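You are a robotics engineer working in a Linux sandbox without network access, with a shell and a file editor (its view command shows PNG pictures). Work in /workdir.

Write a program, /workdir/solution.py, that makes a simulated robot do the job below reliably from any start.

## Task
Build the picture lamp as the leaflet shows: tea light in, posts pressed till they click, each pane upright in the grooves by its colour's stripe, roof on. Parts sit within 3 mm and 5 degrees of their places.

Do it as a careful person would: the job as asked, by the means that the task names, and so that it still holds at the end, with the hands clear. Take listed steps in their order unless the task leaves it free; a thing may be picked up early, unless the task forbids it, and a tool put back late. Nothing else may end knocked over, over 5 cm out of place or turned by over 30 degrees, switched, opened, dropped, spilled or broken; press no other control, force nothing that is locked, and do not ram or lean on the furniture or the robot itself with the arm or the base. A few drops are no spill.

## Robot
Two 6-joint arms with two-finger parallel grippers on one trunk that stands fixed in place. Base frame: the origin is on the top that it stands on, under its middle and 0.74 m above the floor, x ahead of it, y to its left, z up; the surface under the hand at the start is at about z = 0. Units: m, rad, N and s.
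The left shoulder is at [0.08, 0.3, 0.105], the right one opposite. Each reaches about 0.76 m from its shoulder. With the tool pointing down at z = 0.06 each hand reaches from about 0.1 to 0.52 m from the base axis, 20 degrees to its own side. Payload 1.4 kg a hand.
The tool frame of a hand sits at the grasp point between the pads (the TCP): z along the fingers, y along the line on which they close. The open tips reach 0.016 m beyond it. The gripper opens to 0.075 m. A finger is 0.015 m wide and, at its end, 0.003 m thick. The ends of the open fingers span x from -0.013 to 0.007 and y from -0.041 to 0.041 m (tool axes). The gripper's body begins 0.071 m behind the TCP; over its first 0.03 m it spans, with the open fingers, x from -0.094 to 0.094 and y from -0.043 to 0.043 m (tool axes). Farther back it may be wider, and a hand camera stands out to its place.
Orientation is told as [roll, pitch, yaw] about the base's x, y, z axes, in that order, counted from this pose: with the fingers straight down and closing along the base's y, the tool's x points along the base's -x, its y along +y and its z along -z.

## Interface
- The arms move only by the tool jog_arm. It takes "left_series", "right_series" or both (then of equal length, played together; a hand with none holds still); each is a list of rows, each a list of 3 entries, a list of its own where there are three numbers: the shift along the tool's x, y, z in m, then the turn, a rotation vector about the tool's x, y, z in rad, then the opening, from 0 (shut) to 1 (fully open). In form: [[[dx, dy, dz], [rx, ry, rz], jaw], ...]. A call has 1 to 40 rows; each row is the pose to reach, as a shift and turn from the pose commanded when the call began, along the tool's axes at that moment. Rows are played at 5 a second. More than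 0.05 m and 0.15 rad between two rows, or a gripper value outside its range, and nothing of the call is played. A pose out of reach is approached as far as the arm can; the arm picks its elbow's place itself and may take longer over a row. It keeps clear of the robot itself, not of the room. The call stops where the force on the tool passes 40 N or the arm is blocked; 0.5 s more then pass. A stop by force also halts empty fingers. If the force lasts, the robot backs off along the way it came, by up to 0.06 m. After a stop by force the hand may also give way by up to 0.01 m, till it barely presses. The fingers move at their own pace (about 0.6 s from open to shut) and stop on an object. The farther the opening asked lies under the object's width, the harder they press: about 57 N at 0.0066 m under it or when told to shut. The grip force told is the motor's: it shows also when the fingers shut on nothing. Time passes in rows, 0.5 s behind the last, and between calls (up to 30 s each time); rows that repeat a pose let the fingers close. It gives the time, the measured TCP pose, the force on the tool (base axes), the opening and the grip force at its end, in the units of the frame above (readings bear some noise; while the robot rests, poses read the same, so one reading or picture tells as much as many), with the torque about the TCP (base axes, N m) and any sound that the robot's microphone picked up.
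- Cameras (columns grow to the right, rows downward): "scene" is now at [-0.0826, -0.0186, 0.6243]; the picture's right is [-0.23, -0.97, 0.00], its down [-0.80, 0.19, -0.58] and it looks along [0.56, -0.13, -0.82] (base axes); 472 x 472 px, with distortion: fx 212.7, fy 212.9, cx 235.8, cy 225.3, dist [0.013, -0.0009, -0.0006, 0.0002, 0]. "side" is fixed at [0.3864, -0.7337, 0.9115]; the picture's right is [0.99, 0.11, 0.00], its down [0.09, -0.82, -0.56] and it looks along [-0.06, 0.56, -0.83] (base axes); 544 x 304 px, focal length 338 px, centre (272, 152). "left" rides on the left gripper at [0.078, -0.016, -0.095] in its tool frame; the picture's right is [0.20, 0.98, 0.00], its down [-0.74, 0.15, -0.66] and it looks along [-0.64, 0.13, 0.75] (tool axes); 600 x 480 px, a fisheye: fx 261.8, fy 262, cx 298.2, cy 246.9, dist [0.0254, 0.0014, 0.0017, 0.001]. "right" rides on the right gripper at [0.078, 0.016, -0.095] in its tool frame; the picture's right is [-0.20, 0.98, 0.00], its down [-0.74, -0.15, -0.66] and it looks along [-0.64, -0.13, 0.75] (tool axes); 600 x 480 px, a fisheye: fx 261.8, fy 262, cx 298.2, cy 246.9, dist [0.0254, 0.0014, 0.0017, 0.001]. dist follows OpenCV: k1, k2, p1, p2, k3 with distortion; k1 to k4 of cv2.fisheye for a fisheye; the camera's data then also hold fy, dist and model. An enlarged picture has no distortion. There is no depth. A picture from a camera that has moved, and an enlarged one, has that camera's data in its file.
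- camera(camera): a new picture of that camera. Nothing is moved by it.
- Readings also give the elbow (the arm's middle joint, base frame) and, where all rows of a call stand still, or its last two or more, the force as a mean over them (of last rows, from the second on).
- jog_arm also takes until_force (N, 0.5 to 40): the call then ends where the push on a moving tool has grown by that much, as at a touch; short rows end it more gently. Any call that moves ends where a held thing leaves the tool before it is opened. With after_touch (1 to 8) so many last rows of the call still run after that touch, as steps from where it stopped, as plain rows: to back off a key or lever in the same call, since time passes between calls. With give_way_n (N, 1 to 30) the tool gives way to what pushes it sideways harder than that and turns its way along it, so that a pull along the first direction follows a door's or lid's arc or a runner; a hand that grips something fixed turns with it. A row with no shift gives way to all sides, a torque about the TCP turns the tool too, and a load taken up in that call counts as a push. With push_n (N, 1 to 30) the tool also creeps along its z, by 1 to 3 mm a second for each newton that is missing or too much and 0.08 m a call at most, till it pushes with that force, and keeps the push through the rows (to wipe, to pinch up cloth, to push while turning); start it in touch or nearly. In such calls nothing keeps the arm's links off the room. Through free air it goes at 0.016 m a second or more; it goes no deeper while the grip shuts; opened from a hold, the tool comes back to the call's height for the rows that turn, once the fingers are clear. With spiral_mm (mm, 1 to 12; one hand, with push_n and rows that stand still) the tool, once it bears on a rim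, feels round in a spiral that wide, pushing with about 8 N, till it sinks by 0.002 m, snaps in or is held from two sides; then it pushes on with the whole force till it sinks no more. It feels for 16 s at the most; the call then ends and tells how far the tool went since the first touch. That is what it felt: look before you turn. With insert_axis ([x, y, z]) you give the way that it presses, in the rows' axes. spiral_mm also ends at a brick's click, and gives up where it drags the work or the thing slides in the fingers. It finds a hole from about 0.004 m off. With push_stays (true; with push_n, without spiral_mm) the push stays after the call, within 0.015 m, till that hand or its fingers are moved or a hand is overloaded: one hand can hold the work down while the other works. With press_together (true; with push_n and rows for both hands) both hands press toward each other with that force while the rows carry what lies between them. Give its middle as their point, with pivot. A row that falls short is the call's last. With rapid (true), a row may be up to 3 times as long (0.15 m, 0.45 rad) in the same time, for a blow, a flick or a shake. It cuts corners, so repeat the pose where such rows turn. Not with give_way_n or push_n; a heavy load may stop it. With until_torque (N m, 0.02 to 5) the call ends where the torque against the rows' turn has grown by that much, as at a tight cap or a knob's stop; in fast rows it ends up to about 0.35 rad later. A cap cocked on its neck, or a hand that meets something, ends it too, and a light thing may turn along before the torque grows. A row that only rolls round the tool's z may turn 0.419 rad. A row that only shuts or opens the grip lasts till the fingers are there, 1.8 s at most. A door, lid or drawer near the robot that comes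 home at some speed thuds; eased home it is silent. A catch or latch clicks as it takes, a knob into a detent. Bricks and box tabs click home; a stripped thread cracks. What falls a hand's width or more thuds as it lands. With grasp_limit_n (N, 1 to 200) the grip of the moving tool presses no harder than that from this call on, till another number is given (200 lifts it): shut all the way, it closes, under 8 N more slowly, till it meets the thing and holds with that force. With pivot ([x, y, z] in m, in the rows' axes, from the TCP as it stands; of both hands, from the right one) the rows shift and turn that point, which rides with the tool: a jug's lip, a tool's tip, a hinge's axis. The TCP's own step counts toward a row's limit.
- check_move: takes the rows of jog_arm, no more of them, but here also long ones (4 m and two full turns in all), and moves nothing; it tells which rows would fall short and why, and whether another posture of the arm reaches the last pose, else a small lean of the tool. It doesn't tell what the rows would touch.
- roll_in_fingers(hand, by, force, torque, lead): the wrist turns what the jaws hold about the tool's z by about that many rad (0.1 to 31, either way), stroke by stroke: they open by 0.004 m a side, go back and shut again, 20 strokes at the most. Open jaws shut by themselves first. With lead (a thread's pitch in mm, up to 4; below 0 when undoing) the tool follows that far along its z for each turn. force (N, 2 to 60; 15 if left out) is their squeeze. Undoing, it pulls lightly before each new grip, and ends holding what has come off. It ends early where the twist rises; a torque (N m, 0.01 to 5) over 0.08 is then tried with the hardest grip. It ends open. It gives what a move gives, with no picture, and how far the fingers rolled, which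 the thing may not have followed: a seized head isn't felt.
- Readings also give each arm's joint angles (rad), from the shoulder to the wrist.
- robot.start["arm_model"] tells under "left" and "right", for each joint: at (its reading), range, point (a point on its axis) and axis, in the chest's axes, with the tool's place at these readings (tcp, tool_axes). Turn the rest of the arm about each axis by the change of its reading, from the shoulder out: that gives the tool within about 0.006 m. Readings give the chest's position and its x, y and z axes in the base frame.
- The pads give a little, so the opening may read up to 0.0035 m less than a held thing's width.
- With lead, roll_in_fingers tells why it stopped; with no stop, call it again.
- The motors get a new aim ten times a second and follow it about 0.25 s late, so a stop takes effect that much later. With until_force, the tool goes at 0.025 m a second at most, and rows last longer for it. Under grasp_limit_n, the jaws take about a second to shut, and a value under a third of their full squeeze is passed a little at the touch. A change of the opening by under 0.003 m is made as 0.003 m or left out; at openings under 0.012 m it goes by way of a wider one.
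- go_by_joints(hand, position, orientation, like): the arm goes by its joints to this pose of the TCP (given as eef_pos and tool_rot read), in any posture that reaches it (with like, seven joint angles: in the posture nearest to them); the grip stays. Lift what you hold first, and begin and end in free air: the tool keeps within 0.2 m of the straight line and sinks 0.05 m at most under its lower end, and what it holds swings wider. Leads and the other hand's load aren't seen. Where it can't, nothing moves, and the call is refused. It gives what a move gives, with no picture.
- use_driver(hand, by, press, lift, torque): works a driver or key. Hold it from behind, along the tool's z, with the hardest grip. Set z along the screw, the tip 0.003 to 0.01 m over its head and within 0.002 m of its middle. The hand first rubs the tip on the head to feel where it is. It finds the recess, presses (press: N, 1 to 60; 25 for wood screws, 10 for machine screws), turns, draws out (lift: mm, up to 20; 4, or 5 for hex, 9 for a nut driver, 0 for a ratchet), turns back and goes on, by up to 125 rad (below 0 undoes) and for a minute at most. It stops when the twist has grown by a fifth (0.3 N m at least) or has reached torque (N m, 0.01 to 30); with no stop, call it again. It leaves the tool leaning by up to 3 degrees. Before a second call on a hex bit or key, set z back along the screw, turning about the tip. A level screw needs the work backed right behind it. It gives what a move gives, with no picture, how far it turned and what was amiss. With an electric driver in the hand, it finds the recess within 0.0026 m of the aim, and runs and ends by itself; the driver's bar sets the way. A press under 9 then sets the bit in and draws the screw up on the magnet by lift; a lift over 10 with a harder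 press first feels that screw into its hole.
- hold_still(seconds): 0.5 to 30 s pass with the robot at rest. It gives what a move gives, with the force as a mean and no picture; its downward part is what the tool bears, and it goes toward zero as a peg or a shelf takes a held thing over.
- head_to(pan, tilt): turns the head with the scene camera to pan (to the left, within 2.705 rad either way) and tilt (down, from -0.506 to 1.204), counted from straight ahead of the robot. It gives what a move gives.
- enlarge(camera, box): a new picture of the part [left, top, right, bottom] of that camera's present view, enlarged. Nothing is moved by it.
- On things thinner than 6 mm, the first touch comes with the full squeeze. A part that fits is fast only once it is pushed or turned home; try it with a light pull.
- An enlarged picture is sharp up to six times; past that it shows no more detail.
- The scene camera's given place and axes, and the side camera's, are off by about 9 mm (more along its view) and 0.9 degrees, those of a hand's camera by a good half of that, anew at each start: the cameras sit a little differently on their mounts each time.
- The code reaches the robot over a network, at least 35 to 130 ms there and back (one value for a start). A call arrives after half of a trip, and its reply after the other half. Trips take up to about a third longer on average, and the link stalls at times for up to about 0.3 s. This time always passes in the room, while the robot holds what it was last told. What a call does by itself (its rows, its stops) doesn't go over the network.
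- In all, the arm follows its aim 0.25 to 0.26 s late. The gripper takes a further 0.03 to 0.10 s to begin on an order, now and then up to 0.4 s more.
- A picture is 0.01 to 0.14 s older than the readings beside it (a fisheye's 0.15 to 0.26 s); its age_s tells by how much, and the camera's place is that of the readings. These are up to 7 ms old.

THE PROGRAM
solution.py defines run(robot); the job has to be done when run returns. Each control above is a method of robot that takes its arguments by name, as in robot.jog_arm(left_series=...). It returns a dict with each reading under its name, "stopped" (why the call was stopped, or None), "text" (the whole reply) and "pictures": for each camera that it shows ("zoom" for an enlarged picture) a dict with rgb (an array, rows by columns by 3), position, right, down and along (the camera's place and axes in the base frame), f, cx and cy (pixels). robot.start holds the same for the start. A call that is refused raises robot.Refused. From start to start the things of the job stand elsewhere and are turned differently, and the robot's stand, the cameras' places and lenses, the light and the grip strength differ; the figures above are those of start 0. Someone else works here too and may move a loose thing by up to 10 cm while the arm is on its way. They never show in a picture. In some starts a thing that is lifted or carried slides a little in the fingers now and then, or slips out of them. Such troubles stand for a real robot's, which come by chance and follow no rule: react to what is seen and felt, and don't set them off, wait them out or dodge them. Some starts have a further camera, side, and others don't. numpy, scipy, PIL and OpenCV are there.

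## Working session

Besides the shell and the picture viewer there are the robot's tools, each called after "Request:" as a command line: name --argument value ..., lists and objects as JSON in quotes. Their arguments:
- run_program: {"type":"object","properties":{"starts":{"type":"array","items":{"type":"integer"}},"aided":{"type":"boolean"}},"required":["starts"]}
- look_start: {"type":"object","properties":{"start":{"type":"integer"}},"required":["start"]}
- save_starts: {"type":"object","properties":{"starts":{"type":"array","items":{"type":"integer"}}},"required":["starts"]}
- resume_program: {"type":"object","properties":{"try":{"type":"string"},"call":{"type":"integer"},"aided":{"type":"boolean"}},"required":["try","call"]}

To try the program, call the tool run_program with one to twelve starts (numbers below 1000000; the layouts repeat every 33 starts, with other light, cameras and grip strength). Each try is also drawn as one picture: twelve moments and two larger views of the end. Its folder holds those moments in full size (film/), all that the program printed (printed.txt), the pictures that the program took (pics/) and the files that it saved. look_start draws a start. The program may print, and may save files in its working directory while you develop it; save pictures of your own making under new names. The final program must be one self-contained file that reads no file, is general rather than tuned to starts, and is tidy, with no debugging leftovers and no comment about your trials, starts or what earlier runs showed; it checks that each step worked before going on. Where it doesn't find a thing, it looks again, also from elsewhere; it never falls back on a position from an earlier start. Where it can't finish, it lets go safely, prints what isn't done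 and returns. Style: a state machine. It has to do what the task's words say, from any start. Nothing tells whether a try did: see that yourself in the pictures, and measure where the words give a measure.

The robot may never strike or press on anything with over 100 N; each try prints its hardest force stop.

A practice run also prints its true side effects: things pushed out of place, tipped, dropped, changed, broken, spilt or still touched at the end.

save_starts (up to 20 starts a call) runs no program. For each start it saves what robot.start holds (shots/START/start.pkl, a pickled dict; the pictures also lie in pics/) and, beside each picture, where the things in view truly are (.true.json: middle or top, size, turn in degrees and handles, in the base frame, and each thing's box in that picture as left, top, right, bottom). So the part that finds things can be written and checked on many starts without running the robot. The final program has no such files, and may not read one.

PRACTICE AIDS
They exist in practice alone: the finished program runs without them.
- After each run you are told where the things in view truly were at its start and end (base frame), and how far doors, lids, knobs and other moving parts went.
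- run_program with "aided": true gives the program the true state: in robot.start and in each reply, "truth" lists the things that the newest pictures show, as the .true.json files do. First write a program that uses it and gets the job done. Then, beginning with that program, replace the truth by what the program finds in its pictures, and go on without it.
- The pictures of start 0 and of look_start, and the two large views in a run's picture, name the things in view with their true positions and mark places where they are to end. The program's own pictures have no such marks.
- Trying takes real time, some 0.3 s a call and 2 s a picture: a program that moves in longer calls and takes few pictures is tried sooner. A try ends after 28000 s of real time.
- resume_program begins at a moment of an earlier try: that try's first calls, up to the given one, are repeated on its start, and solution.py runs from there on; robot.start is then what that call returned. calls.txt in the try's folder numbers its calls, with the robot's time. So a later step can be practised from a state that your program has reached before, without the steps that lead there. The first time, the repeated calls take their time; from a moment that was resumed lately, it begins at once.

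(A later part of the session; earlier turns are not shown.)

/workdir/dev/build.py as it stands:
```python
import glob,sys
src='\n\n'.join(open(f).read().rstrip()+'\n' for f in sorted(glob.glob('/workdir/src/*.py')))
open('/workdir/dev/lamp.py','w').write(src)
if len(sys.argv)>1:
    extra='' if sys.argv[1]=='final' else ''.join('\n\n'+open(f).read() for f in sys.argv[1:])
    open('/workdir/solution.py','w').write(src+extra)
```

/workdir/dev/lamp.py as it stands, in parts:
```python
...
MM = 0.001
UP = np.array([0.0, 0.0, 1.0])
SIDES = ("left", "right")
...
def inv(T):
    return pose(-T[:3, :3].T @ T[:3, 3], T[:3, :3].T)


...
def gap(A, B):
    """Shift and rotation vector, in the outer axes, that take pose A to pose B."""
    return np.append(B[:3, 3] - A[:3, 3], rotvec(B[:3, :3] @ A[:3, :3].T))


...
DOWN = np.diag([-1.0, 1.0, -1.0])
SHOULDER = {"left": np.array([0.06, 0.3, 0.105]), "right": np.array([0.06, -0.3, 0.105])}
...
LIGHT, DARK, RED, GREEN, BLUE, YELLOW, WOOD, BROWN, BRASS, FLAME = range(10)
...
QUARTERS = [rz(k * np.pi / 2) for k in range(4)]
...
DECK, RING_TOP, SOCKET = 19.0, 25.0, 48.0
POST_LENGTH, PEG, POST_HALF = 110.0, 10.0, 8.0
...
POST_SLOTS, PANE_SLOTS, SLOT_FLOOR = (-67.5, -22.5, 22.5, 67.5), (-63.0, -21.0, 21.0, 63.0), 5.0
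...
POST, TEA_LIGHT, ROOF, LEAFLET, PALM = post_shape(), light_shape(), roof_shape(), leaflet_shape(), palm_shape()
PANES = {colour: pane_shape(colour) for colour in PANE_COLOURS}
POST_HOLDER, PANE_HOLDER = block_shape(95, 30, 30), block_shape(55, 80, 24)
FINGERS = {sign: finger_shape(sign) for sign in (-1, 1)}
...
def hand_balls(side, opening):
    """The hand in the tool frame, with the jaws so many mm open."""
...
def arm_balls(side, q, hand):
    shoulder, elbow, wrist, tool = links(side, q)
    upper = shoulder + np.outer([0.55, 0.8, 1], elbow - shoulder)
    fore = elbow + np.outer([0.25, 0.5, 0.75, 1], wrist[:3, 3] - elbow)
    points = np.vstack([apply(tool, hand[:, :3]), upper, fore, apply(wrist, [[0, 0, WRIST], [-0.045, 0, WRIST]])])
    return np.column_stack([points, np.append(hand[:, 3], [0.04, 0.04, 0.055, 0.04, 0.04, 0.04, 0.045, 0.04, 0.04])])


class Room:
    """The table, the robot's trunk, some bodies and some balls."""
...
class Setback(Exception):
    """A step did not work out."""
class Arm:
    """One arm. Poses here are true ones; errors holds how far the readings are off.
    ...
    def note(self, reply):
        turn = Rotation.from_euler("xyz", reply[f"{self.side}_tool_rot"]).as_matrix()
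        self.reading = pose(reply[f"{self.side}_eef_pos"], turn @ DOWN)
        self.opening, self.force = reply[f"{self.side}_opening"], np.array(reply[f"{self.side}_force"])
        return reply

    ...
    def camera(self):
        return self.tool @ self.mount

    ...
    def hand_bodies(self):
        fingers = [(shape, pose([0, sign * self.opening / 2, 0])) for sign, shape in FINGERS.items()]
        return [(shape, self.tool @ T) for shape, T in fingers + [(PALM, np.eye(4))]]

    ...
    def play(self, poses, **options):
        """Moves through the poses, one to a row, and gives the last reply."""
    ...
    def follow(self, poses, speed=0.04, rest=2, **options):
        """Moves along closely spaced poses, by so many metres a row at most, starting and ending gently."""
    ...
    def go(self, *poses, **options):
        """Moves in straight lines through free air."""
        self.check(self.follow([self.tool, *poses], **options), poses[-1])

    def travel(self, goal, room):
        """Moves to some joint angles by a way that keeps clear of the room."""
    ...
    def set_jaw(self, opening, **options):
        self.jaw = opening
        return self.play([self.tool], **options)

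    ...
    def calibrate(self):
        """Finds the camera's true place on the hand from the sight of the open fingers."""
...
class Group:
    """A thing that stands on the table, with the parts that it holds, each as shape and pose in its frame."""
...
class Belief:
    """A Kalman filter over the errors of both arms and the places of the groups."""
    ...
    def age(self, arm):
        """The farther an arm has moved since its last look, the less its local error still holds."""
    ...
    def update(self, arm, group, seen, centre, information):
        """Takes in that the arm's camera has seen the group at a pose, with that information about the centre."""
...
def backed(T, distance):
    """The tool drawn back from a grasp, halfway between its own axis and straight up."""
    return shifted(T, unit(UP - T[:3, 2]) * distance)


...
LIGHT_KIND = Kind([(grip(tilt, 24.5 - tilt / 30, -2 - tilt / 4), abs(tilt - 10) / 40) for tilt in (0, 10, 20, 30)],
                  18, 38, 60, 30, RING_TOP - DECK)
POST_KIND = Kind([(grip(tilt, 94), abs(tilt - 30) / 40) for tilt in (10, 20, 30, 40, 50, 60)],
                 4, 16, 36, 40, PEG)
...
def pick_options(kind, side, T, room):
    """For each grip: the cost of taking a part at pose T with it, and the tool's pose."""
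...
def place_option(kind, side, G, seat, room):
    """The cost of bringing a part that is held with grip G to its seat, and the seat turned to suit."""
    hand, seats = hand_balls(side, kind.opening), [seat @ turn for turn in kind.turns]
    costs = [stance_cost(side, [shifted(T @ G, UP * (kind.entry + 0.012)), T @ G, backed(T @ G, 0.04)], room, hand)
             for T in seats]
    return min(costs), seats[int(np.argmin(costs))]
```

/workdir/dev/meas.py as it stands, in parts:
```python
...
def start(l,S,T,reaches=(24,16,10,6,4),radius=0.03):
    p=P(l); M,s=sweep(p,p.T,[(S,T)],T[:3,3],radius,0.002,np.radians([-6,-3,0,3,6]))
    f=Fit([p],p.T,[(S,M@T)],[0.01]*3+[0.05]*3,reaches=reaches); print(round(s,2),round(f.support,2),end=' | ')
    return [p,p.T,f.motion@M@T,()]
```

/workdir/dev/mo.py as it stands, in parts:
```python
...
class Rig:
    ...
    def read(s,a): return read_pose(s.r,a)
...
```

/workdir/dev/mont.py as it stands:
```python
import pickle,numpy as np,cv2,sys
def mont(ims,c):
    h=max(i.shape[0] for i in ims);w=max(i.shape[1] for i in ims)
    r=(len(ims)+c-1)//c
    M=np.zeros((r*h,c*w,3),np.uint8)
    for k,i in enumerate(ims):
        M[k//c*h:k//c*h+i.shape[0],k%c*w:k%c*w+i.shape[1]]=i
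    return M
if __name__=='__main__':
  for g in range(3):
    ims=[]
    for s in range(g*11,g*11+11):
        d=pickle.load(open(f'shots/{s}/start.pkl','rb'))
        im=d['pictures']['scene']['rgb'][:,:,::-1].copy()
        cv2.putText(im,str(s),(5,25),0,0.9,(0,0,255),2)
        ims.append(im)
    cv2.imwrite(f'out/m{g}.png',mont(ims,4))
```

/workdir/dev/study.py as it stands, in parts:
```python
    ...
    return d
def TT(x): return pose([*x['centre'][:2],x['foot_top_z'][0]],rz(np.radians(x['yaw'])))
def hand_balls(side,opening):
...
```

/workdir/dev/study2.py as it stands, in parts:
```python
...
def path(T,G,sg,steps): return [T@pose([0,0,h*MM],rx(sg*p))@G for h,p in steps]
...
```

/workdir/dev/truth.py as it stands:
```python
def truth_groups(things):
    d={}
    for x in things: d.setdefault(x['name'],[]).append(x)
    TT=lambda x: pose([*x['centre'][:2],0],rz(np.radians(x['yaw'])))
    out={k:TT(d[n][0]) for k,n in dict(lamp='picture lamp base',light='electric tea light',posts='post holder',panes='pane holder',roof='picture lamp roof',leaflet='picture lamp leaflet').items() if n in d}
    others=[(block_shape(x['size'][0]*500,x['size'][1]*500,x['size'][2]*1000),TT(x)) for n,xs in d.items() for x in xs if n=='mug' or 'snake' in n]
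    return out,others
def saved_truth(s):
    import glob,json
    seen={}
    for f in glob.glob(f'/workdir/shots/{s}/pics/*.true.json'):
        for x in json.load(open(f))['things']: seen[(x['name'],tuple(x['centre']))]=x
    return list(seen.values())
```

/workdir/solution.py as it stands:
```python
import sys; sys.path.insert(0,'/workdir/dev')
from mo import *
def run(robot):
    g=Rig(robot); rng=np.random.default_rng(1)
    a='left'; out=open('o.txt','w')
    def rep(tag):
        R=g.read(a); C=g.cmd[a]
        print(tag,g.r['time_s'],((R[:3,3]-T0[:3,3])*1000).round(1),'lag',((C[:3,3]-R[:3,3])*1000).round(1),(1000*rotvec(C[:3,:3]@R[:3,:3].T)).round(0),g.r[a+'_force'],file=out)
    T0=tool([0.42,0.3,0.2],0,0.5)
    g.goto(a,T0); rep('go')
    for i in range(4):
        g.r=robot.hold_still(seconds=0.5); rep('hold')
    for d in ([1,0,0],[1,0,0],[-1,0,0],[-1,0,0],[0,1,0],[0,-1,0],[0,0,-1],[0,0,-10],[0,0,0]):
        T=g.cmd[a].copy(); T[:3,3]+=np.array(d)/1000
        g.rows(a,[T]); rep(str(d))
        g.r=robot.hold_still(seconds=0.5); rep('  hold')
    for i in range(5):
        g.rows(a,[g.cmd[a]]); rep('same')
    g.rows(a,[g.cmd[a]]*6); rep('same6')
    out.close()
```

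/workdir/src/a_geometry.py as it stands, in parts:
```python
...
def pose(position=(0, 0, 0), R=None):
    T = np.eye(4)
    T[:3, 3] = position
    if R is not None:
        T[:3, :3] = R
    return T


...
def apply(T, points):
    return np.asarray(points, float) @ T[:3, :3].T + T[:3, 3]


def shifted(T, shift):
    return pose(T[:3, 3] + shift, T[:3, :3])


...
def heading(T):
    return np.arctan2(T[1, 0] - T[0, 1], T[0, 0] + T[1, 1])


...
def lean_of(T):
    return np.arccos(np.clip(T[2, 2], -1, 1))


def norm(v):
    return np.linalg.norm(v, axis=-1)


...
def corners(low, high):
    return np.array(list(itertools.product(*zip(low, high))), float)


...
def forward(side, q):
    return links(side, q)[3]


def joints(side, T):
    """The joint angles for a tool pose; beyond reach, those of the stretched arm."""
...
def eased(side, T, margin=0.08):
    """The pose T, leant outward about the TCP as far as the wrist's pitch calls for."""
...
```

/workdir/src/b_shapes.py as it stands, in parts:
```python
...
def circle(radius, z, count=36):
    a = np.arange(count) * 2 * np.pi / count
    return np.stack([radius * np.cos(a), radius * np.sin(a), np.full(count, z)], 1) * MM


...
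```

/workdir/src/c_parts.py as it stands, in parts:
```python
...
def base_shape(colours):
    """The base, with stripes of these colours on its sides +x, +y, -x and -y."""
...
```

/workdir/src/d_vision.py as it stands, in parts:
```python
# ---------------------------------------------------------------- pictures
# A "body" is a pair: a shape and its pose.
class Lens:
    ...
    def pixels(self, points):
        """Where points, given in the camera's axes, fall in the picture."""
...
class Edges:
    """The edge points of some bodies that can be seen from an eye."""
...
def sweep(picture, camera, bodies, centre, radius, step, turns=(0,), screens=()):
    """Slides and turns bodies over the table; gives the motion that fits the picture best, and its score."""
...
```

```bash
cd /workdir && cat > dev/hook.py <<'E'
# ---- development only: traces
import os as _os, pickle as _pickle, time as _time
np.set_printoptions(precision=1,suppress=True,linewidth=200)
_os.makedirs('fits',exist_ok=True)
_log=open('trace.txt','w',buffering=1); _S=dict(n=0,pic=0,time=0,call=0,truth=None,tag='')
def trace(*a): print('%6.1f c%03d'%(_S['time'],_S['call']),*a,file=_log)
def _six(g): return '[%5.1f %5.1f %5.1f | %4.1f %4.1f %4.1f]'%(*(g[:3]*1000),*np.degrees(g[3:]))
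class _Robot:
    def __init__(s,r): s._r=r; s.start=r.start; s.Refused=r.Refused; _S['truth']=r.start.get('truth')
    def __getattr__(s,name):
        f=getattr(s._r,name)
        def g(**k):
            r=f(**k); _S['call']+=1; _S['time']=r.get('time_s',_S['time'])
            if r.get('truth'): _S['truth']=r['truth']
            if name=='jog_arm':
                side=[a for a in SIDES if a+'_series' in k][0]
                o={a:b for a,b in k.items() if 'series' not in a}
                ex={a:b for a,b in r.items() if not a.startswith(('left_','right_','chest','head','time_s','pictures','text','truth')) and b is not None}
                ex.update({a:b for a,b in r.items() if 'reach' in a})
                if o or ex: trace('   jog',side,len(k[side+'_series']),o,'F',r[side+'_force'],'open',r[side+'_opening'],ex)
                if 'push_n' in o and not _S.get('txt'): _S['txt']=1; trace(r['text'])
            return r
        return g
_Fit=Fit
class Fit(_Fit):
    def __init__(s,pictures,camera,bodies,spread,screens=(),*a,**k):
        super().__init__(pictures,camera,bodies,spread,screens,*a,**k)
        _S['n']+=1; p=pictures[0]
        trace('   fit',_S['n'],'sup %.2f/%d'%(s.support,s.count),_six(gap(pose(s.centre-(s.centre-apply(inv(s.motion),s.centre))),s.motion@pose(apply(inv(s.motion),s.centre)))),'sd',np.sqrt(np.diag(np.linalg.inv(s.information+np.eye(6))))[:3]*1000,np.round(s.shares,2).tolist() if len(bodies)>1 else '')
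        im=(np.clip(p.rgb/1.3,0,1)**0.7*255).astype('u1')[:,:,::-1].copy()
        try:
            e=Edges([(sh,s.motion@T) for sh,T in bodies],camera[:3,3],screens)
            for q,o in zip(np.clip(p.pixels(apply(inv(camera),e.points)),-1e4,1e4),e.outline): cv2.circle(im,(int(q[0]*16),int(q[1]*16)),9,(255,0,255) if o else (255,255,0),-1,cv2.LINE_AA,4)
        except Exception: pass
        cv2.putText(im,'%d c%d %.2f'%(_S['n'],_S['call'],s.support),(4,14),0,0.5,(0,0,255),1)
        cv2.imwrite('fits/%03d.jpg'%_S['n'],im,[cv2.IMWRITE_JPEG_QUALITY,88])
        names={id(v):n for n,v in globals().items() if isinstance(v,Shape)}
        names.update({id(v):f'PANES[{c}]' for c,v in PANES.items()}); names.update({id(v):f'FINGERS[{c}]' for c,v in FINGERS.items()})
        nm=lambda bs:[(names.get(id(sh),'BASE'),T) for sh,T in bs]
        _pickle.dump(dict(call=_S['call'],camera=camera,bodies=nm(bodies),screens=nm(screens),spread=spread,a=a,k=k,motion=s.motion,white=getattr(p,'white',None),lens=(p.T,p.focal,p.centre),truth=_S['truth']),open('fits/%03d.pkl'%_S['n'],'wb'))
_upd=Belief.update
def _update(s,arm,group,*a):
    seen=inv(arm.tool)@a[0]; q=joints(arm.side,arm.reading)
    m=_upd(s,arm,group,*a); trace('   kf',arm.side,group.name,'chi %.1f'%m,'off',np.degrees(arm.errors[:6]),'slop',_six(arm.errors[6:]),'at',group.T[:2,3]*1000,'%.1f'%np.degrees(heading(group.T)))
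    _pickle.dump((arm.side,group.name,q,seen,a[1:],arm.load is not None),_looks); _looks.flush()
    return m
_looks=open('looks.pkl','wb')
Belief.update=_update
_run=run
def run(robot):
    t=_time.process_time()
    try: _run(_Robot(robot))
    finally: trace('cpu',_time.process_time()-t)
E
cat > dev/exp1.py <<'E'
PARK = np.array([0, -0.6, 1.6, 0.6, 0, 0])
exec(open('/workdir/dev/truth.py').read())
class Job:
    def __init__(self, robot):
        self.robot = robot
        self.arms = [Arm(robot, side) for side in SIDES]
        st=int(_os.getcwd().split('start')[-1].split('_')[0])
        g,self.others = truth_groups(saved_truth(st%33))
        self.others.append((LEAFLET,g['leaflet'])) if 'leaflet' in g else 0
        self.stripes=[BLUE,GREEN,YELLOW,RED]
        self.lamp=Group('lamp',base_shape(self.stripes),g['lamp'])
        self.light=Group('light',TEA_LIGHT,g['light']); self.roof=Group('roof',ROOF,g['roof'])
        self.posts=Group('posts',POST_HOLDER,g['posts'],{k:(POST,pose([x*MM,0,SLOT_FLOOR*MM])) for k,x in enumerate(POST_SLOTS)})
        self.panes=Group('panes',PANE_HOLDER,g['panes'],{c:(PANES[c],pose([0,y*MM,SLOT_FLOOR*MM])) for c,y in zip([BLUE,YELLOW,RED,GREEN],PANE_SLOTS)})
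        self.groups=[self.lamp,self.light,self.roof,self.posts,self.panes]
        self.belief=Belief(self.arms,self.groups); self.active=None
    def bodies(self,but=None): return [b for g in self.groups if g is not but and g.T is not None for b in g.bodies()]
    def room(self,arm,extra=()):
        other=self.arms[1-self.arms.index(arm)]
        hand=hand_balls(other.side,75)[-17:]
        return Room(self.bodies()+self.others+list(extra),arm_balls(other.side,PARK,hand))
    def use(self,arm):
        if self.active not in (None,arm): self.active.travel(PARK,self.room(self.active))
        self.active=arm
    def screens(self,arm,group):
        load=[(arm.load[0],arm.tool@arm.load[1])] if arm.load else []
        return arm.hand_bodies()+load+self.bodies(group)
    def locate(self,arm,group):
        self.belief.age(arm)
        picture=arm.picture(); scr=self.screens(arm,group)
        M,score=sweep(picture,arm.camera,group.bodies(),group.T[:3,3],0.04,0.003,np.radians([-8,-4,0,4,8]) if group is not self.light else (0,),scr)
        fit=Fit([picture],arm.camera,[(s,M@T) for s,T in group.bodies()],[.012]*3+[.05]*3,scr,(14,10,6,4,3))
        trace('locate',group.name,'%.2f'%score,M[:2,3])
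        if fit.support<0.3: raise Setback('not found')
        self.belief.update(arm,group,fit.motion@M@group.T,fit.centre,fit.information/4)
    def measure(self,arm,group,points=None,reaches=(12,8,5,3,2)):
        self.belief.age(arm)
        if points is None: points=np.vstack([apply(T,s.box*1.05) for s,T in group.bodies()])
        picture=arm.picture(points)
        fit=Fit([picture],arm.camera,group.bodies(),[.004]*3+[.025]*3,self.screens(arm,group),reaches)
        if fit.support<0.3: raise Setback('not measured')
        self.belief.update(arm,group,fit.motion@group.T,fit.centre,fit.information)
        return picture
    def choose(self,kind,sources,seat,shape):
        best=(np.inf,)
        for arm in self.arms:
            room=self.room(arm); room2=self.room(arm,[(shape,seat)])
            picks={name:pick_options(kind,arm.side,T,room) for name,T in sources.items()}
            for k,(G,cost) in enumerate(kind.grips):
                name=min(picks,key=lambda n:picks[n][k][0])
                if not np.isfinite(picks[name][k][0]): continue
                c,S=place_option(kind,arm.side,G,seat,room2)
                c+=cost+picks[name][k][0]+0.3*(arm is not self.active)
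                if c<best[0]: best=(c,arm,name,G,picks[name][k][1],S)
        trace('plan',best[0],*( [best[1].side,best[2],np.degrees(lean_of(best[3]@pose(R=DOWN)))] if len(best)>1 else []))
        if len(best)==1: raise Setback('no plan')
        return best[1:]
    def fetch(self,kind,group,names,seat,shape):
        src={n:(group.T if n is None else group.T@group.parts[n][1]) for n in names}
        arm,name,G,tool,seat=self.choose(kind,src,seat,shape)
        local=np.eye(4) if name is None else group.parts[name][1]
        turn=inv(src[name])@tool@inv(G); seat=inv(self.lamp.T)@seat
        self.use(arm); arm.jaw=kind.opening*MM
        goal=lambda: group.T@local@turn@G
        arm.travel(joints(arm.side,eased(arm.side,backed(goal(),0.09))),self.room(arm))
        self.locate(arm,group); self.measure(arm,group)
        arm.go(eased(arm.side,backed(goal(),0.045)),rest=3)
        picture=self.measure(arm,group)
        if name is not None:
            fit=Fit([picture],arm.camera,[(shape,group.T@local)],[.001,.001,.0005,.03,.03,.03],arm.hand_bodies()+group.bodies(name),(10,6,4,3,2),centre=(group.T@local)[:3,3])
            local=inv(group.T)@fit.motion@group.T@local
        arm.go(backed(goal(),0.02),goal(),speed=0.012)
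        trace('at grasp',_six(gap(goal(),arm.tool)))
        arm.set_jaw(0)
        trace('gripped',arm.opening,arm.force,_six(gap(goal(),arm.tool)))
        arm.load=(shape,inv(arm.tool)@group.T@local@turn)
        if name is None: group.T=None
        else: del group.parts[name]
        T=arm.tool
        arm.go(shifted(T,UP*0.02),eased(arm.side,shifted(T,UP*kind.lift)),speed=0.015)
        trace('lifted',arm.opening,arm.force)
        return arm,seat
    def in_hand(self,arm,picture,reaches=(12,8,5,3,2)):
        shape,L=arm.load
        fit=Fit([picture],arm.camera,[(shape,arm.tool@L)],[.002,.0007,.002,.01,.04,.01],arm.hand_bodies(),reaches,arm.tool[:3,:3],arm.tool[:3,3])
        arm.load=(shape,inv(arm.tool)@fit.motion@arm.tool@L)
    def bring(self,arm,kind,seat):
        goal=lambda h: shifted(self.lamp.T@seat,UP*h)@inv(arm.load[1])
        def points(): return np.vstack([apply(arm.tool@arm.load[1],arm.load[0].box),apply(self.lamp.T,self.lamp.shape.box)])
        arm.travel(joints(arm.side,eased(arm.side,goal(kind.entry+0.05))),self.room(arm))
        self.locate(arm,self.lamp)
        self.in_hand(arm,self.measure(arm,self.lamp,points()))
        for h in (0.012,0.006):
            arm.go(goal(kind.entry+h),speed=0.015,rest=3)
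            self.in_hand(arm,self.measure(arm,self.lamp,points(),(6,4,3,2)),(6,4,3,2))
            trace('align',_six(gap(shifted(self.lamp.T@seat,UP*(kind.entry+h)),arm.tool@arm.load[1])))
        return goal
    def let_go(self,arm,kind,name,seat):
        shape=arm.load[0]
        trace('seated',_six(gap(self.lamp.T@seat,arm.tool@arm.load[1])),arm.force)
        arm.load=None; arm.set_jaw(kind.opening*MM)
        arm.go(eased(arm.side,backed(arm.tool,0.03)),eased(arm.side,backed(arm.tool,0.06)),speed=0.02,rest=3)
        T=self.lamp.T@seat
        self.lamp.parts[name]=(shape,seat)
        picture=self.measure(arm,self.lamp)
        fit=Fit([picture],arm.camera,[(shape,self.lamp.T@seat)],[.003]*3+[.04]*3,arm.hand_bodies()+self.lamp.bodies(name),(12,8,5,3,2))
        trace('truth',[(t['name'],t['centre'],t['yaw'],t['tilt'],t['foot_top_z']) for t in _S['truth'] or [] if norm(np.array(t['centre'][:2])-self.lamp.T[:2,3])<0.1])
def run(robot):
    job=Job(robot)
    for arm in job.arms:
        trace('calibrated',arm.calibrate(),_six(gap(arm.given_mount,arm.mount)))
        q=arm.posture
        way=[q,np.array([q[0],-0.25,1.75,1.45,0,0]),np.array([q[0]*.5,-0.6,1.75,1.1,0,0]),PARK]
        arm.go(*(forward(arm.side,a+(b-a)*t) for a,b in itertools.pairwise(way) for t in np.linspace(0,1,11)[1:]),rest=0)
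    arm,seat=job.fetch(LIGHT_KIND,job.light,[None],job.lamp.T@pose([0,0,DECK*MM]),TEA_LIGHT)
    goal=job.bring(arm,LIGHT_KIND,seat)
    arm.follow([arm.tool,goal(0.0)],speed=0.004,until_force=8)
    job.let_go(arm,LIGHT_KIND,'light',seat)
    holes=[pose(R@np.array([SOCKET,SOCKET,DECK-PEG])*MM) for R in QUARTERS]
    for k in sorted(range(4),key=lambda k:-norm((job.lamp.T@holes[k])[:3,3]-SHOULDER['left']))[:2]:
        arm,seat=job.fetch(POST_KIND,job.posts,list(job.posts.parts),job.lamp.T@holes[k],POST)
        goal=job.bring(arm,POST_KIND,seat)
        arm.picture(apply(arm.tool@arm.load[1],corners([-.015]*3,[.015]*3)))
        arm.follow([arm.tool,goal(0.0)],speed=0.004,until_force=8)
        trace('touch',_six(gap(job.lamp.T@seat,arm.tool@arm.load[1])),arm.force)
        arm.play([arm.tool]*5,push_n=28,spiral_mm=4,insert_axis=(arm.tool[:3,:3].T@-UP).tolist())
        job.let_go(arm,POST_KIND,k,seat)
E
python3 dev/build.py dev/exp1.py dev/hook.py && python3 -c "import solution" && rm -rf fits trace.txt looks.pkl
```

```text
(no output)
```

Request:
run_program --starts '[26,32]' --aided true

```text
start 26: the program crashed; ended at 17 s after 9 calls; force stops 0; side effects: none; picture: runs/009_start26/film.png
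truly, at the start (base frame, m): picture lamp base middle [0.197, 0.075, 0.013], turned 97.0 degrees; electric tea light middle [0.136, -0.048, 0.018], turned -45.0 degrees; red picture pane middle [0.382, -0.155, 0.054], turned -63.0 degrees; blue picture pane middle [0.309, -0.192, 0.054], turned -63.0 degrees; green picture pane middle [0.422, -0.135, 0.054], turned -63.0 degrees; yellow picture pane middle [0.347, -0.173, 0.054], turned -63.0 degrees; picture lamp roof middle [0.489, 0.113, 0.028], turned -19.0 degrees; corner post middle [0.346, 0.3, 0.06], turned -96.0 degrees; corner post middle [0.341, 0.255, 0.06], turned -96.0 degrees; corner post middle [0.336, 0.211, 0.06], turned -96.0 degrees; corner post middle [0.331, 0.166, 0.06], turned -96.0 degrees; post holder middle [0.339, 0.233, 0.015], turned -96.0 degrees; pane holder middle [0.364, -0.164, 0.012], turned -63.0 degrees; picture lamp leaflet middle [0.703, 0.087, 0.133], turned -89.0 degrees; snake plant middle [0.705, -0.578, 0.25], turned -71.0 degrees
truly, at the end (base frame, m): picture lamp base middle [0.197, 0.075, 0.013], turned 97.0 degrees; electric tea light middle [0.136, -0.048, 0.018], turned -45.0 degrees; red picture pane middle [0.382, -0.155, 0.054], turned -63.0 degrees; blue picture pane middle [0.309, -0.192, 0.054], turned -63.0 degrees; green picture pane middle [0.422, -0.135, 0.054], turned -63.0 degrees; yellow picture pane middle [0.347, -0.173, 0.054], turned -63.0 degrees; picture lamp roof middle [0.489, 0.113, 0.028], turned -19.0 degrees; corner post middle [0.346, 0.3, 0.06], turned -96.0 degrees; corner post middle [0.341, 0.255, 0.06], turned -96.0 degrees; corner post middle [0.336, 0.211, 0.06], turned -96.0 degrees; corner post middle [0.331, 0.166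, 0.06], turned -96.0 degrees; pane holder middle [0.364, -0.164, 0.012], turned -63.0 degrees; post holder middle [0.339, 0.233, 0.015], turned -96.0 degrees
Traceback (most recent call last):
  File "solution.py", line 1191, in run
    try: _run(_Robot(robot))
         ~~~~^^^^^^^^^^^^^^^
  File "solution.py", line 1125, in run
    arm,seat=job.fetch(LIGHT_KIND,job.light,[None],job.lamp.T@pose([0,0,DECK*MM]),TEA_LIGHT)
             ~~~~~~~~~^^^^^^^^^^^^^^^^^^^^^^^^^^^^^^^^^^^^^^^^^^^^^^^^^^^^^^^^^^^^^^^^^^^^^^
  File "solution.py", line 1078, in fetch
    picture=self.measure(arm,group)
  File "solution.py", line 1051, in measure
    if fit.support<0.3: raise Setback('not measured')
                        ^^^^^^^^^^^^^^^^^^^^^^^^^^^^^
<run_path>.Setback: not measured

start 32: the program crashed; ended at 87 s after 44 calls; force stops 0; side effects: gr candle broken; picture: runs/009_start32/film.png
truly, at the start (base frame, m): picture lamp base middle [0.394, -0.021, 0.013], turned 16.0 degrees; electric tea light middle [0.195, 0.147, 0.018], turned 71.0 degrees; red picture pane middle [0.179, -0.105, 0.054], turned -100.0 degrees; blue picture pane middle [0.099, -0.091, 0.054], turned -100.0 degrees; green picture pane middle [0.223, -0.112, 0.054], turned -100.0 degrees; yellow picture pane middle [0.14, -0.098, 0.054], turned -100.0 degrees; picture lamp roof middle [0.522, 0.141, 0.028], turned -116.0 degrees; corner post middle [0.482, 0.362, 0.06], turned -135.0 degrees; corner post middle [0.45, 0.33, 0.06], turned -135.0 degrees; corner post middle [0.418, 0.299, 0.06], turned -135.0 degrees; corner post middle [0.386, 0.267, 0.06], turned -135.0 degrees; post holder middle [0.434, 0.314, 0.015], turned -135.0 degrees; picture lamp leaflet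 middle [0.522, -0.224, 0.133], turned -136.0 degrees; pane holder middle [0.16, -0.102, 0.012], turned -100.0 degrees; snake plant middle [0.126, -0.618, 0.25], turned -117.0 degrees
truly, at the end (base frame, m): picture lamp base middle [0.394, -0.021, 0.013], turned 16.0 degrees; electric tea light middle [0.394, -0.022, 0.037], turned 110.0 degrees; red picture pane middle [0.179, -0.105, 0.054], turned -100.0 degrees; blue picture pane middle [0.099, -0.091, 0.054], turned -100.0 degrees; green picture pane middle [0.223, -0.112, 0.054], turned -100.0 degrees; yellow picture pane middle [0.14, -0.098, 0.054], turned -100.0 degrees; picture lamp roof middle [0.522, 0.141, 0.028], turned -116.0 degrees; corner post middle [0.438, 0.001, 0.027], turned -164.0 degrees; corner post middle [0.447, 0.328, 0.06], turned -136.0 degrees; corner post middle [0.415, 0.296, 0.06], turned -136.0 degrees; corner post middle [0.383, 0.265, 0.06], turned -136.0 degrees; picture lamp leaflet middle [0.522, -0.224, 0.133], turned -136.0 degrees; pane holder middle [0.16, -0.102, 0.012], turned -100.0 degrees; post holder middle [0.432, 0.312, 0.015], turned -136.0 degrees
Traceback (most recent call last):
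  File "solution.py", line 1191, in run
    try: _run(_Robot(robot))
         ~~~~^^^^^^^^^^^^^^^
  File "solution.py", line 1137, in run
    job.let_go(arm,POST_KIND,k,seat)
    ~~~~~~~~~~^^^^^^^^^^^^^^^^^^^^^^
  File "solution.py", line 1112, in let_go
    arm.go(eased(arm.side,backed(arm.tool,0.03)),eased(arm.side,backed(arm.tool,0.06)),speed=0.02,rest=3)
    ~~~~~~^^^^^^^^^^^^^^^^^^^^^^^^^^^^^^^^^^^^^^^^^^^^^^^^^^^^^^^^^^^^^^^^^^^^^^^^^^^^^^^^^^^^^^^^^^^^^^^
  File "solution.py", line 832, in go
    self.check(self.follow([self.tool, *poses], **options), poses[-1])
    ~~~~~~~~~~^^^^^^^^^^^^^^^^^^^^^^^^^^^^^^^^^^^^^^^^^^^^^^^^^^^^^^^^
  File "solution.py", line 845, in check
    raise Setback(f"the {self.side} arm fell short: {reply['stopped'] or 'out of reach'}")
<run_path>.Setback: the left arm fell short: out of reach
```

```bash
cd /workdir && cat runs/009_start26/trace.txt; cat runs/009_start32/trace.txt | cut -c1-420
cat > dev/fits.py <<'E'
import sys,glob,cv2; sys.path.insert(0,'/workdir/dev')
from mont import mont
run=sorted(glob.glob(f'/workdir/runs/{sys.argv[1]}*'))[-1]
ims=[]
for a in sys.argv[3:]:
    f=f'{run}/fits/{int(a):03d}.jpg' if a.isdigit() else glob.glob(f'{run}/pics/{int(a[1:]):03d}*.png')[0]
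    ims.append(cv2.imread(f))
cv2.imwrite('/workdir/out/a.png',mont(ims,int(sys.argv[2])))
E
ls runs/009_start32/pics | grep png | tr '\n' ' '
```

```text
   0.0 c001    fit 1 sup 0.51/299 [ -0.2   0.4   0.3 |  0.0  0.0  0.0] sd [0.4 0.8 0.4] [0.55, 0.46]
   0.0 c001 calibrated False [  0.0   0.0   0.0 |  0.0  0.0  0.0]
   4.8 c002    jog left 19 {} F [0.0, 0.5, 1.6] open 0.075 {"left joints allow a turn about the tool's z of": [1.92, -1.92]}
   4.8 c003    fit 2 sup 0.57/276 [  1.1  -0.3  -1.8 |  0.0 -0.0  0.0] sd [0.3 0.7 0.3] [0.49, 0.67]
   4.8 c003 calibrated False [  0.0   0.0   0.0 |  0.0  0.0  0.0]
   9.6 c004    jog right 19 {} F [0.4, 0.5, -1.9] open 0.075 {"right joints allow a turn about the tool's z of": [1.92, -1.92]}
   9.6 c004 plan 0.37645353740244003 right None 10.000000000000012
  14.7 c005    jog right 21 {} F [1.1, -1.4, -0.4] open 0.06 {"right joints allow a turn about the tool's z of": [2.269, -2.094]}
  14.7 c006    fit 3 sup 0.87/138 [ -1.3  -3.1   6.3 |  3.6  0.8 -0.1] sd [0.2 0.9 1.3] 
  14.7 c006 locate light 0.84 [-0.  0.]
  14.7 c006    kf right light chi 2.9 off [-1.   0.4  0.9  1.   1.3 -0.2] slop [  0.3  -0.2   0.0 | -0.0 -0.0 -0.0] at [127.  -39.1] -45.0
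  14.7 c007    fit 4 sup 0.79/138 [ -0.1  -0.4   0.7 |  1.4 -0.4 -0.1] sd [0.  0.1 0.2] 
  14.7 c007    kf right light chi 1.4 off [-1.   0.8  0.6  2.1  1.4 -0.3] slop [  0.3  -0.1   0.4 | -0.2  0.0 -0.0] at [125.4 -45.2] -45.1
  17.3 c008    jog right 8 {} F [0.9, 0.3, 2.3] open 0.06 {"right joints allow a turn about the tool's z of": [2.094, -2.094]}
  17.3 c009    fit 5 sup 0.23/137 [ -0.6   0.9  -1.0 |  0.2  0.4  0.0] sd [0.1 0.2 0.3] 
  17.3 c009 cpu 0.930589468
   0.0 c001    fit 1 sup 0.55/281 [ -0.1  -0.4   0.2 | -0.0  0.0 -0.0] sd [0.3 0.9 0.4] [0.63, 0.49]
   0.0 c001 calibrated False [  0.0   0.0   0.0 |  0.0  0.0  0.0]
   4.8 c002    jog left 19 {} F [-0.8, -0.7, 0.3] open 0.075 {"left joints allow a turn about the tool's z of": [1.92, -1.92]}
   4.8 c003    fit 2 sup 0.39/292 [ -0.5  -0.2  -0.5 | -0.0 -0.0  0.0] sd [0.3 0.6 0.5] [0.47, 0.32]
   4.8 c003 calibrated False [  0.0   0.0   0.0 |  0.0  0.0  0.0]
   9.1 c004    jog right 17 {} F [-0.1, 0.6, -3.0] open 0.075 {"right joints allow a turn about the tool's z of": [1.92, -1.92]}
   9.1 c004 plan 0.3764535374024354 right None 10.000000000000012
  14.7 c005    jog right 23 {} F [-2.1, -6.6, -3.3] open 0.0601 {"right joints allow a turn about the tool's z of": [1.571, -2.443]}
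  14.7 c006    fit 3 sup 0.80/138 [ -0.2  -1.5   1.5 |  0.9 -0.4  0.0] sd [0.7 0.6 1.5] 
  14.7 c006 locate light 0.84 [ 0. -0.]
  14.7 c006    kf right light chi 0.3 off [ 0.4  0.2  0.  -0.1 -0.2  0. ] slop [ -0.0   0.1  -0.0 | -0.0  0.0  0.0] at [196.6 143.7] 71.0
  14.7 c007    fit 4 sup 0.78/138 [ -1.0  -1.0   2.3 | -0.9 -0.0  0.0] sd [0.1 0.1 0.2] 
  14.7 c007    kf right light chi 1.5 off [ 0.3  0.6 -0.1 -1.  -0.4  0.2] slop [ -0.1   0.0  -0.3 |  0.1 -0.0 -0.0] at [196.9 148.5] 70.9
  17.4 c008    jog right 8 {} F [-0.5, -1.0, 0.5] open 0.0601 {"right joints allow a turn about the tool's z of": [1.571, -2.443]}
  17.4 c009    fit 5 sup 0.72/138 [  0.4  -0.9   0.5 |  0.1 -0.2  0.2] sd [0.1 0.1 0.2] 
  17.4 c009    kf right light chi 1.1 off [ 0.3  0.7 -0.4 -0.9 -0.5  0.1] slop [ -0.3   0.4  -0.7 |  0.1  0.1 -0.0] at [197.1 148.3] 71.1
  19.9 c010    jog right 8 {} F [-0.4, 0.0, 2.1] open 0.0601 {"right joints allow a turn about the tool's z of": [1.745, -2.443]}
  19.9 c010 at grasp [  0.1   0.2   1.0 | -0.1  0.0 -0.2]
  20.9 c011    jog right 1 {} F [2.2, 5.3, 5.7] open 0.0332 {"right joints allow a turn about the tool's z of": [1.745, -2.443]}
  20.9 c011 gripped 0.0332 [2.2 5.3 5.7] [  0.3   0.2   0.8 | -0.1 -0.0 -0.3]
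  22.7 c012    jog right 6 {} F [-1.6, -3.2, -1.6] open 0.0319 {"right joints allow a turn about the tool's z of": [1.745, -2.443]}
  22.7 c012 lifted 0.0319 [-1.6 -3.2 -1.6]
  26.0 c013    jog right 13 {} F [-2.7, -1.9, -2.4] open 0.0316 {"right joints allow a turn about the tool's z of": [3.142, -1.047]}
  26.0 c014    fit 6 sup 0.90/343 [  2.3   2.4  -4.2 | -0.8 -0.6 -0.2] sd [0.1 0.1 0.2] 
  26.0 c014 locate lamp 0.74 [0. 0.]
  26.0 c014    kf right lamp chi 6.2 off [ 0.4  0.6 -0.5 -0.5 -0.7 -0. ] slop [ -0.3   0.0   2.1 |  0.3  0.1 -0.0] at [403.  -17.5] 16.1
  26.0 c015    fit 7 sup 0.97/343 [ -0.1  -0.1  -0.0 | -0.4 -0.2 -0.0] sd [0.  0.1 0.1] 
  26.0 c015    kf right lamp chi 1.1 off [ 0.3  0.6 -0.5 -0.5 -0.9 -0.2] slop [ -0.3   0.0   2.1 |  0.5  0.2 -0.0] at [402.8 -17.2] 16.2
  26.0 c015    fit 8 sup 0.16/98 [  0.1   0.3   0.6 |  0.4  0.1 -0.0] sd [1.8 1.5 1.7] 
  28.8 c016    jog right 8 {} F [-0.4, -0.1, 0.7] open 0.0316 {"right joints allow a turn about the tool's z of": [3.142, -1.047]}
  28.8 c017    fit 9 sup 0.86/354 [  0.1  -0.3  -0.7 | -0.2 -0.1 -0.1] sd [0.  0.1 0.1] 
  28.8 c017    kf right lamp chi 1.0 off [ 0.3  0.6 -0.5 -0.5 -1.  -0.2] slop [ -0.3   0.1   2.2 |  0.5  0.2  0.0] at [402.7 -17.2] 16.1
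  28.8 c017    fit 10 sup 0.19/96 [ -0.1   0.1   0.3 |  0.6  0.1  0.0] sd [1.8 1.5 1.7] 
  28.8 c017 align [ -1.9   0.6   3.2 |  1.1  0.3  0.1]
  30.8 c018    jog right 6 {} F [2.5, 0.8, 1.2] open 0.0316 {"right joints allow a turn about the tool's z of": [3.142, -1.047]}
  30.8 c019    fit 11 sup 0.64/366 [ -0.6  -0.2   0.7 |  0.5  0.1  0.2] sd [0.1 0.1 0.1] 
  30.8 c019    kf right lamp chi 9.3 off [ 0.3  0.7 -0.7 -0.4 -0.9  0.1] slop [ -0.0   0.2   1.6 |  0.3  0.2 -0.1] at [402.5 -17.1] 15.9
  30.8 c019    fit 12 sup 0.12/96 [ -0.2   0.3  -0.3 |  0.1  0.0  0.0] sd [1.9 1.6 1.9] 
  30.8 c019 align [  0.6  -0.2  -3.2 | -0.5 -0.0  0.2]
  32.2 c020    jog right 5 {'until_force': 8} F [-5.5, -4.3, -2.1] open 0.0316 {'stopped': "stopped in row 2 (right hand): the force on the tool changed by as much as was asked; the commanded pose now lies on the row's line, as far along as the tool got", "right joints allow a turn about the tool's z of": [3.142, -1.047], 'stopped in row 2 (right hand)': "the force on the tool changed by as much as was asked; the com
  32.2 c020 seated [  1.5   0.1   8.7 | -0.5 -0.2  0.2] [-5.5 -4.3 -2.1]
  33.8 c021    jog right 1 {} F [1.0, 0.6, 1.2] open 0.0595 {"right joints allow a turn about the tool's z of": [3.142, -1.047]}
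  36.3 c022    jog right 9 {} F [-0.5, 0.1, -2.8] open 0.0595 {"right joints allow a turn about the tool's z of": [3.142, -1.047]}
  36.3 c023    fit 13 sup 0.78/543 [  0.8  -0.4  -0.1 | -0.3 -0.1 -0.1] sd [0.1 0.  0.1] [0.93, 0.33]
  36.3 c023    kf right lamp chi 1.6 off [ 0.3  0.8 -0.9 -0.4 -1.   0.1] slop [ -0.3   0.2   1.3 |  0.4  0.2  0.0] at [402.8 -16.8] 15.9
  36.3 c023    fit 14 sup 0.55/115 [  0.5   1.1  -0.3 |  0.2 -0.9  0.0] sd [0.2 0.9 1.3] 
  36.3 c023 truth [('picture lamp base', [0.394, -0.021, 0.013], 16.0, 0, [0.0, 0.025]), ('electric tea light', [0.394, -0.021, 0.037], 110.0, 0, [0.019, 0.055])]
  36.3 c023 plan 0.55 left 0 40.00000000000001
  41.8 c024    jog right 22 {} F [-0.2, 1.4, -1.3] open 0.0595 {"right joints allow a turn about the tool's z of": [1.92, -1.92]}
  45.6 c025    jog left 16 {} F [0.1, -1.2, 1.3] open 0.036 {"left joints allow a turn about the tool's z of": [0.873, -3.316]}
  45.6 c026    fit 15 sup 0.86/743 [ -0.8   2.3  -0.5 | -0.6 -0.4 -0.1] sd [0.1 0.2 0.3] [0.99, 0.9, 0.73, 0.82, 0.91]
  45.6 c026 locate posts 0.80 [ 0. -0.]
  45.6 c026    kf left posts chi 0.3 off [ 0.  -0.1 -0.2  0.3 -0.7 -0.1] slop [  0.1   0.0   0.2 |  0.0  0.1 -0.0] at [431.6 313.1] -134.8
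  45.6 c027    fit 16 sup 0.84/776 [ -0.3   0.5   1.1 |  0.2  0.1  0.1] sd [0.1 0.1 0.2] [0.81, 0.91, 0.77, 0.87, 0.81]
  45.6 c027    kf left posts chi 2.4 off [ 0.   0.  -0.1  0.2 -0.5 -0. ] slop [  0.1  -0.1  -0.0 |  0.0  0.0  0.0] at [432.1 313. ] -134.9
  48.8 c028    jog left 8 {} F [0.5, 1.5, 1.0] open 0.036 {"left joints allow a turn about the tool's z of": [1.047, -3.142]}
  48.8 c029    fit 17 sup 0.89/770 [ -0.3  -1.9  -1.0 | -0.6 -0.2 -0.4] sd [0.1 0.1 0.2] [0.95, 0.91, 0.91, 0.91, 0.8]
  48.8 c029    kf left posts chi 7.7 off [ 0.1 -0.1 -0.3  0.6 -0.7  0.2] slop [  0.1   0.6   0.4 |  0.2  0.1  0.1] at [430.4 313.2] -135.1
  48.8 c029    fit 18 sup 0.92/158 [ -0.2   0.1   0.0 | -0.5 -0.4  1.1] sd [3.8 3.1 1.1] 
  51.3 c030    jog left 8 {} F [0.3, 0.7, 1.7] open 0.036 {"left joints allow a turn about the tool's z of": [1.047, -3.142]}
  51.3 c030 at grasp [  2.0  -1.1   0.7 | -0.2 -0.3 -0.6]
  52.3 c031    jog left 1 {} F [2.0, 1.9, 1.0] open 0.0152 {"left joints allow a turn about the tool's z of": [1.047, -3.142]}
  52.3 c031 gripped 0.0152 [2.  1.9 1. ] [  4.1  -0.3   0.7 |  0.1 -0.8 -0.1]
  54.4 c032    jog left 7 {} F [-0.9, -0.8, -2.6] open 0.0152 {"left joints allow a turn about the tool's z of": [1.047, -3.142]}
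  54.4 c032 lifted 0.0152 [-0.9 -0.8 -2.6]
  59.1 c033    jog left 20 {} F [-3.3, 1.9, -0.7] open 0.0152 {"left joints allow a turn about the tool's z of": [1.396, -2.618]}
  59.1 c034    fit 19 sup 0.94/153 [ -1.3   1.1   1.1 | -0.6  0.7 -0.3] sd [0.7 0.6 1.3] [0.94, 0.0]
  59.1 c034 locate lamp 0.53 [-0. -0.]
  59.1 c034    kf left lamp chi 4.4 off [ 1.6  0.3 -0.7  0.9 -0.6  1.1] slop [  0.9   0.3   0.3 |  0.1 -0.1 -0.0] at [397.7 -13.7] 16.6
  59.1 c035    fit 20 sup 0.78/347 [  0.3  -0.1  -0.3 | -0.1  0.2 -0.2] sd [0.1 0.1 0.2] [0.98, 0.37]
  59.1 c035    kf left lamp chi 0.4 off [ 1.6  0.2 -0.6  0.9 -0.8  1. ] slop [  0.8   0.2   0.4 |  0.1 -0.2 -0.0] at [398.  -13.8] 16.4
  59.1 c035    fit 21 sup 0.72/176 [ -0.9  -2.1  -0.8 |  0.2  0.1  0.3] sd [1.  2.5 0.3] 
  61.9 c036    jog left 8 {} F [7.3, -4.3, 1.2] open 0.0152 {"left joints allow a turn about the tool's z of": [1.571, -2.618]}
  61.9 c037    fit 22 sup 0.71/390 [  0.2  -0.1   0.7 | -0.9  0.0 -0.1] sd [0.1 0.1 0.2] [0.98, 0.21]
  61.9 c037    kf left lamp chi 7.2 off [ 1.5  0.2 -0.6  1.1 -0.9  1.2] slop [  0.5  -0.3  -0.3 |  0.6 -0.2  0.0] at [397.6 -13. ] 16.3
  61.9 c037    fit 23 sup 0.89/176 [ -0.1  -0.6   0.3 |  0.9  0.1  0.2] sd [0.7 1.9 0.3] 
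  61.9 c037 align [ -3.3   1.0  -3.9 |  1.9  0.9  0.2]
  64.0 c038    jog left 6 {} F [2.2, -1.6, 0.4] open 0.0152 {"left joints allow a turn about the tool's z of": [1.571, -2.618]}
  64.0 c039    fit 24 sup 0.54/388 [  0.6  -1.0  -2.5 | -0.3 -0.3  0.5] sd [0.1 0.2 0.2] [0.69, 0.27]
  64.0 c039    kf left lamp chi 14.8 off [ 1.5  0.2 -0.8  1.2 -0.9  1. ] slop [  0.2  -0.0   1.2 |  0.8 -0.0 -0.2] at [397.7 -13.4] 16.5
  64.0 c039    fit 25 sup 0.91/175 [  0.1  -0.3  -0.0 |  0.3  0.0  0.1] sd [0.8 2.1 0.3] 
  64.0 c039 align [ -0.9   0.3   2.7 |  0.4  0.2 -0.0]
  65.8 c041    jog left 7 {'until_force': 8} F [-6.3, 3.5, -1.7] open 0.0152 {'stopped': "stopped in row 4 (left hand): the force on the tool changed by as much as was asked; the commanded pose now lies on the row's line, as far along as the tool got", "left joints allow a turn about the tool's z of": [1.571, -2.618], 'stopped in row 4 (left hand)': "the force on the tool changed by as much as was asked; the commande
  65.8 c041 touch [ -1.6  -0.7  11.9 | -0.1  0.2  0.2] [-6.3  3.5 -1.7]
  83.0 c042    jog left 5 {'push_n': 28, 'spiral_mm': 4, 'insert_axis': [0.6684772168189073, -0.003147390585571087, 0.7437259606377538]} F [2.5, 1.3, 13.0] open 0.0149 {"left joints allow a turn about the tool's z of": [1.571, -2.618], 'the left tool went since the first touch': [0.0003, -0.0001, -0.0001]}
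  83.0 c042 time_s: 83.0
left_eef_pos: [0.4499, -0.0588, 0.1112]
left_tool_rot: [-0.009, -0.826, -1.307]
left_force: [2.5, 1.3, 13.0]
left_mean force: [-1.14, 1.69, 9.73]
left_wrist_torque: [0.28, 0.28, -0.05]
left_opening: 0.0149
left_grasp_force: 57.0
left_joint angles: [0.632, 0.541, 0.0, 1.342, 0.56, 1.086, -0.499]
left_elbow: [0.1861, 0.2078, 0.331]
right_eef_pos: [0.3404, -0.3046, 0.449]
right_tool_rot: [-0.316, -1.529, 0.298]
right_force: [0.2, 0.0, -0.8]
right_mean force: [0.05, -0.22, -0.01]
right_wrist_torque: [0.04, 0.02, 0.0]
right_opening: 0.0595
right_grasp_force: 0.1
right_joint angles: [-0.012, -0.616, 0.0, 1.62, 0.607, 1.576, -0.012]
right_elbow: [-0.073, -0.298, 0.32]
left joints allow a turn about the tool's z of: [1.571, -2.618]
the left tool went since the first touch: [0.0003, -0.0001, -0.0001]
chest position: [0.0, -0.0, 0.1052]
chest axes: [[1.0, 0.0, 0.0002], [0.0, 1.0, 0.0], [-0.0002, 0.0, 1.0]]
head pan, tilt: [0.164, 1.007]
  83.0 c042 seated [  1.5  -6.9   8.3 | -3.5 -1.4  0.1] [ 2.5  1.3 13. ]
  84.5 c043    jog left 1 {} F [2.3, -1.1, 1.7] open 0.036 {'left hand out of reach, approached as far as the arm can': "row 1 (row 1: the arm can't take that pose from this posture; short by 0.0 m and 0.052 rad)", "left joints allow a turn about the tool's z of": [1.571, -2.618]}
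  86.9 c044    jog left 9 {} F [1.9, -2.3, -0.3] open 0.036 {"left joints allow a turn about the tool's z of": [1.396, -2.618]}
  86.9 c044 cpu 3.040389328
000_left.png 000_right.png 000_scene.png 000_side.png 001_zoom.png 003_zoom.png 008_right.png 009_zoom.png 011_zoom.png 018_right.png 019_zoom.png 021_zoom.png 023_zoom.png 028_zoom.png 032_left.png 033_zoom.png 036_zoom.png 042_left.png 043_zoom.png 046_zoom.png 048_zoom.png 049_zoom.png 
```

```bash
cd /workdir && python3 dev/fits.py 009_start32 3 1 2 8 12 25 p49; cat runs/009_start32/calls.txt | tail -8 | cut -c1-300
```

```text
37 62.0 s enlarge
38 64.0 s jog_arm
39 64.1 s enlarge
40 64.3 s enlarge
41 65.8 s jog_arm
42 83.0 s jog_arm
43 84.5 s jog_arm
44 86.9 s jog_arm
```

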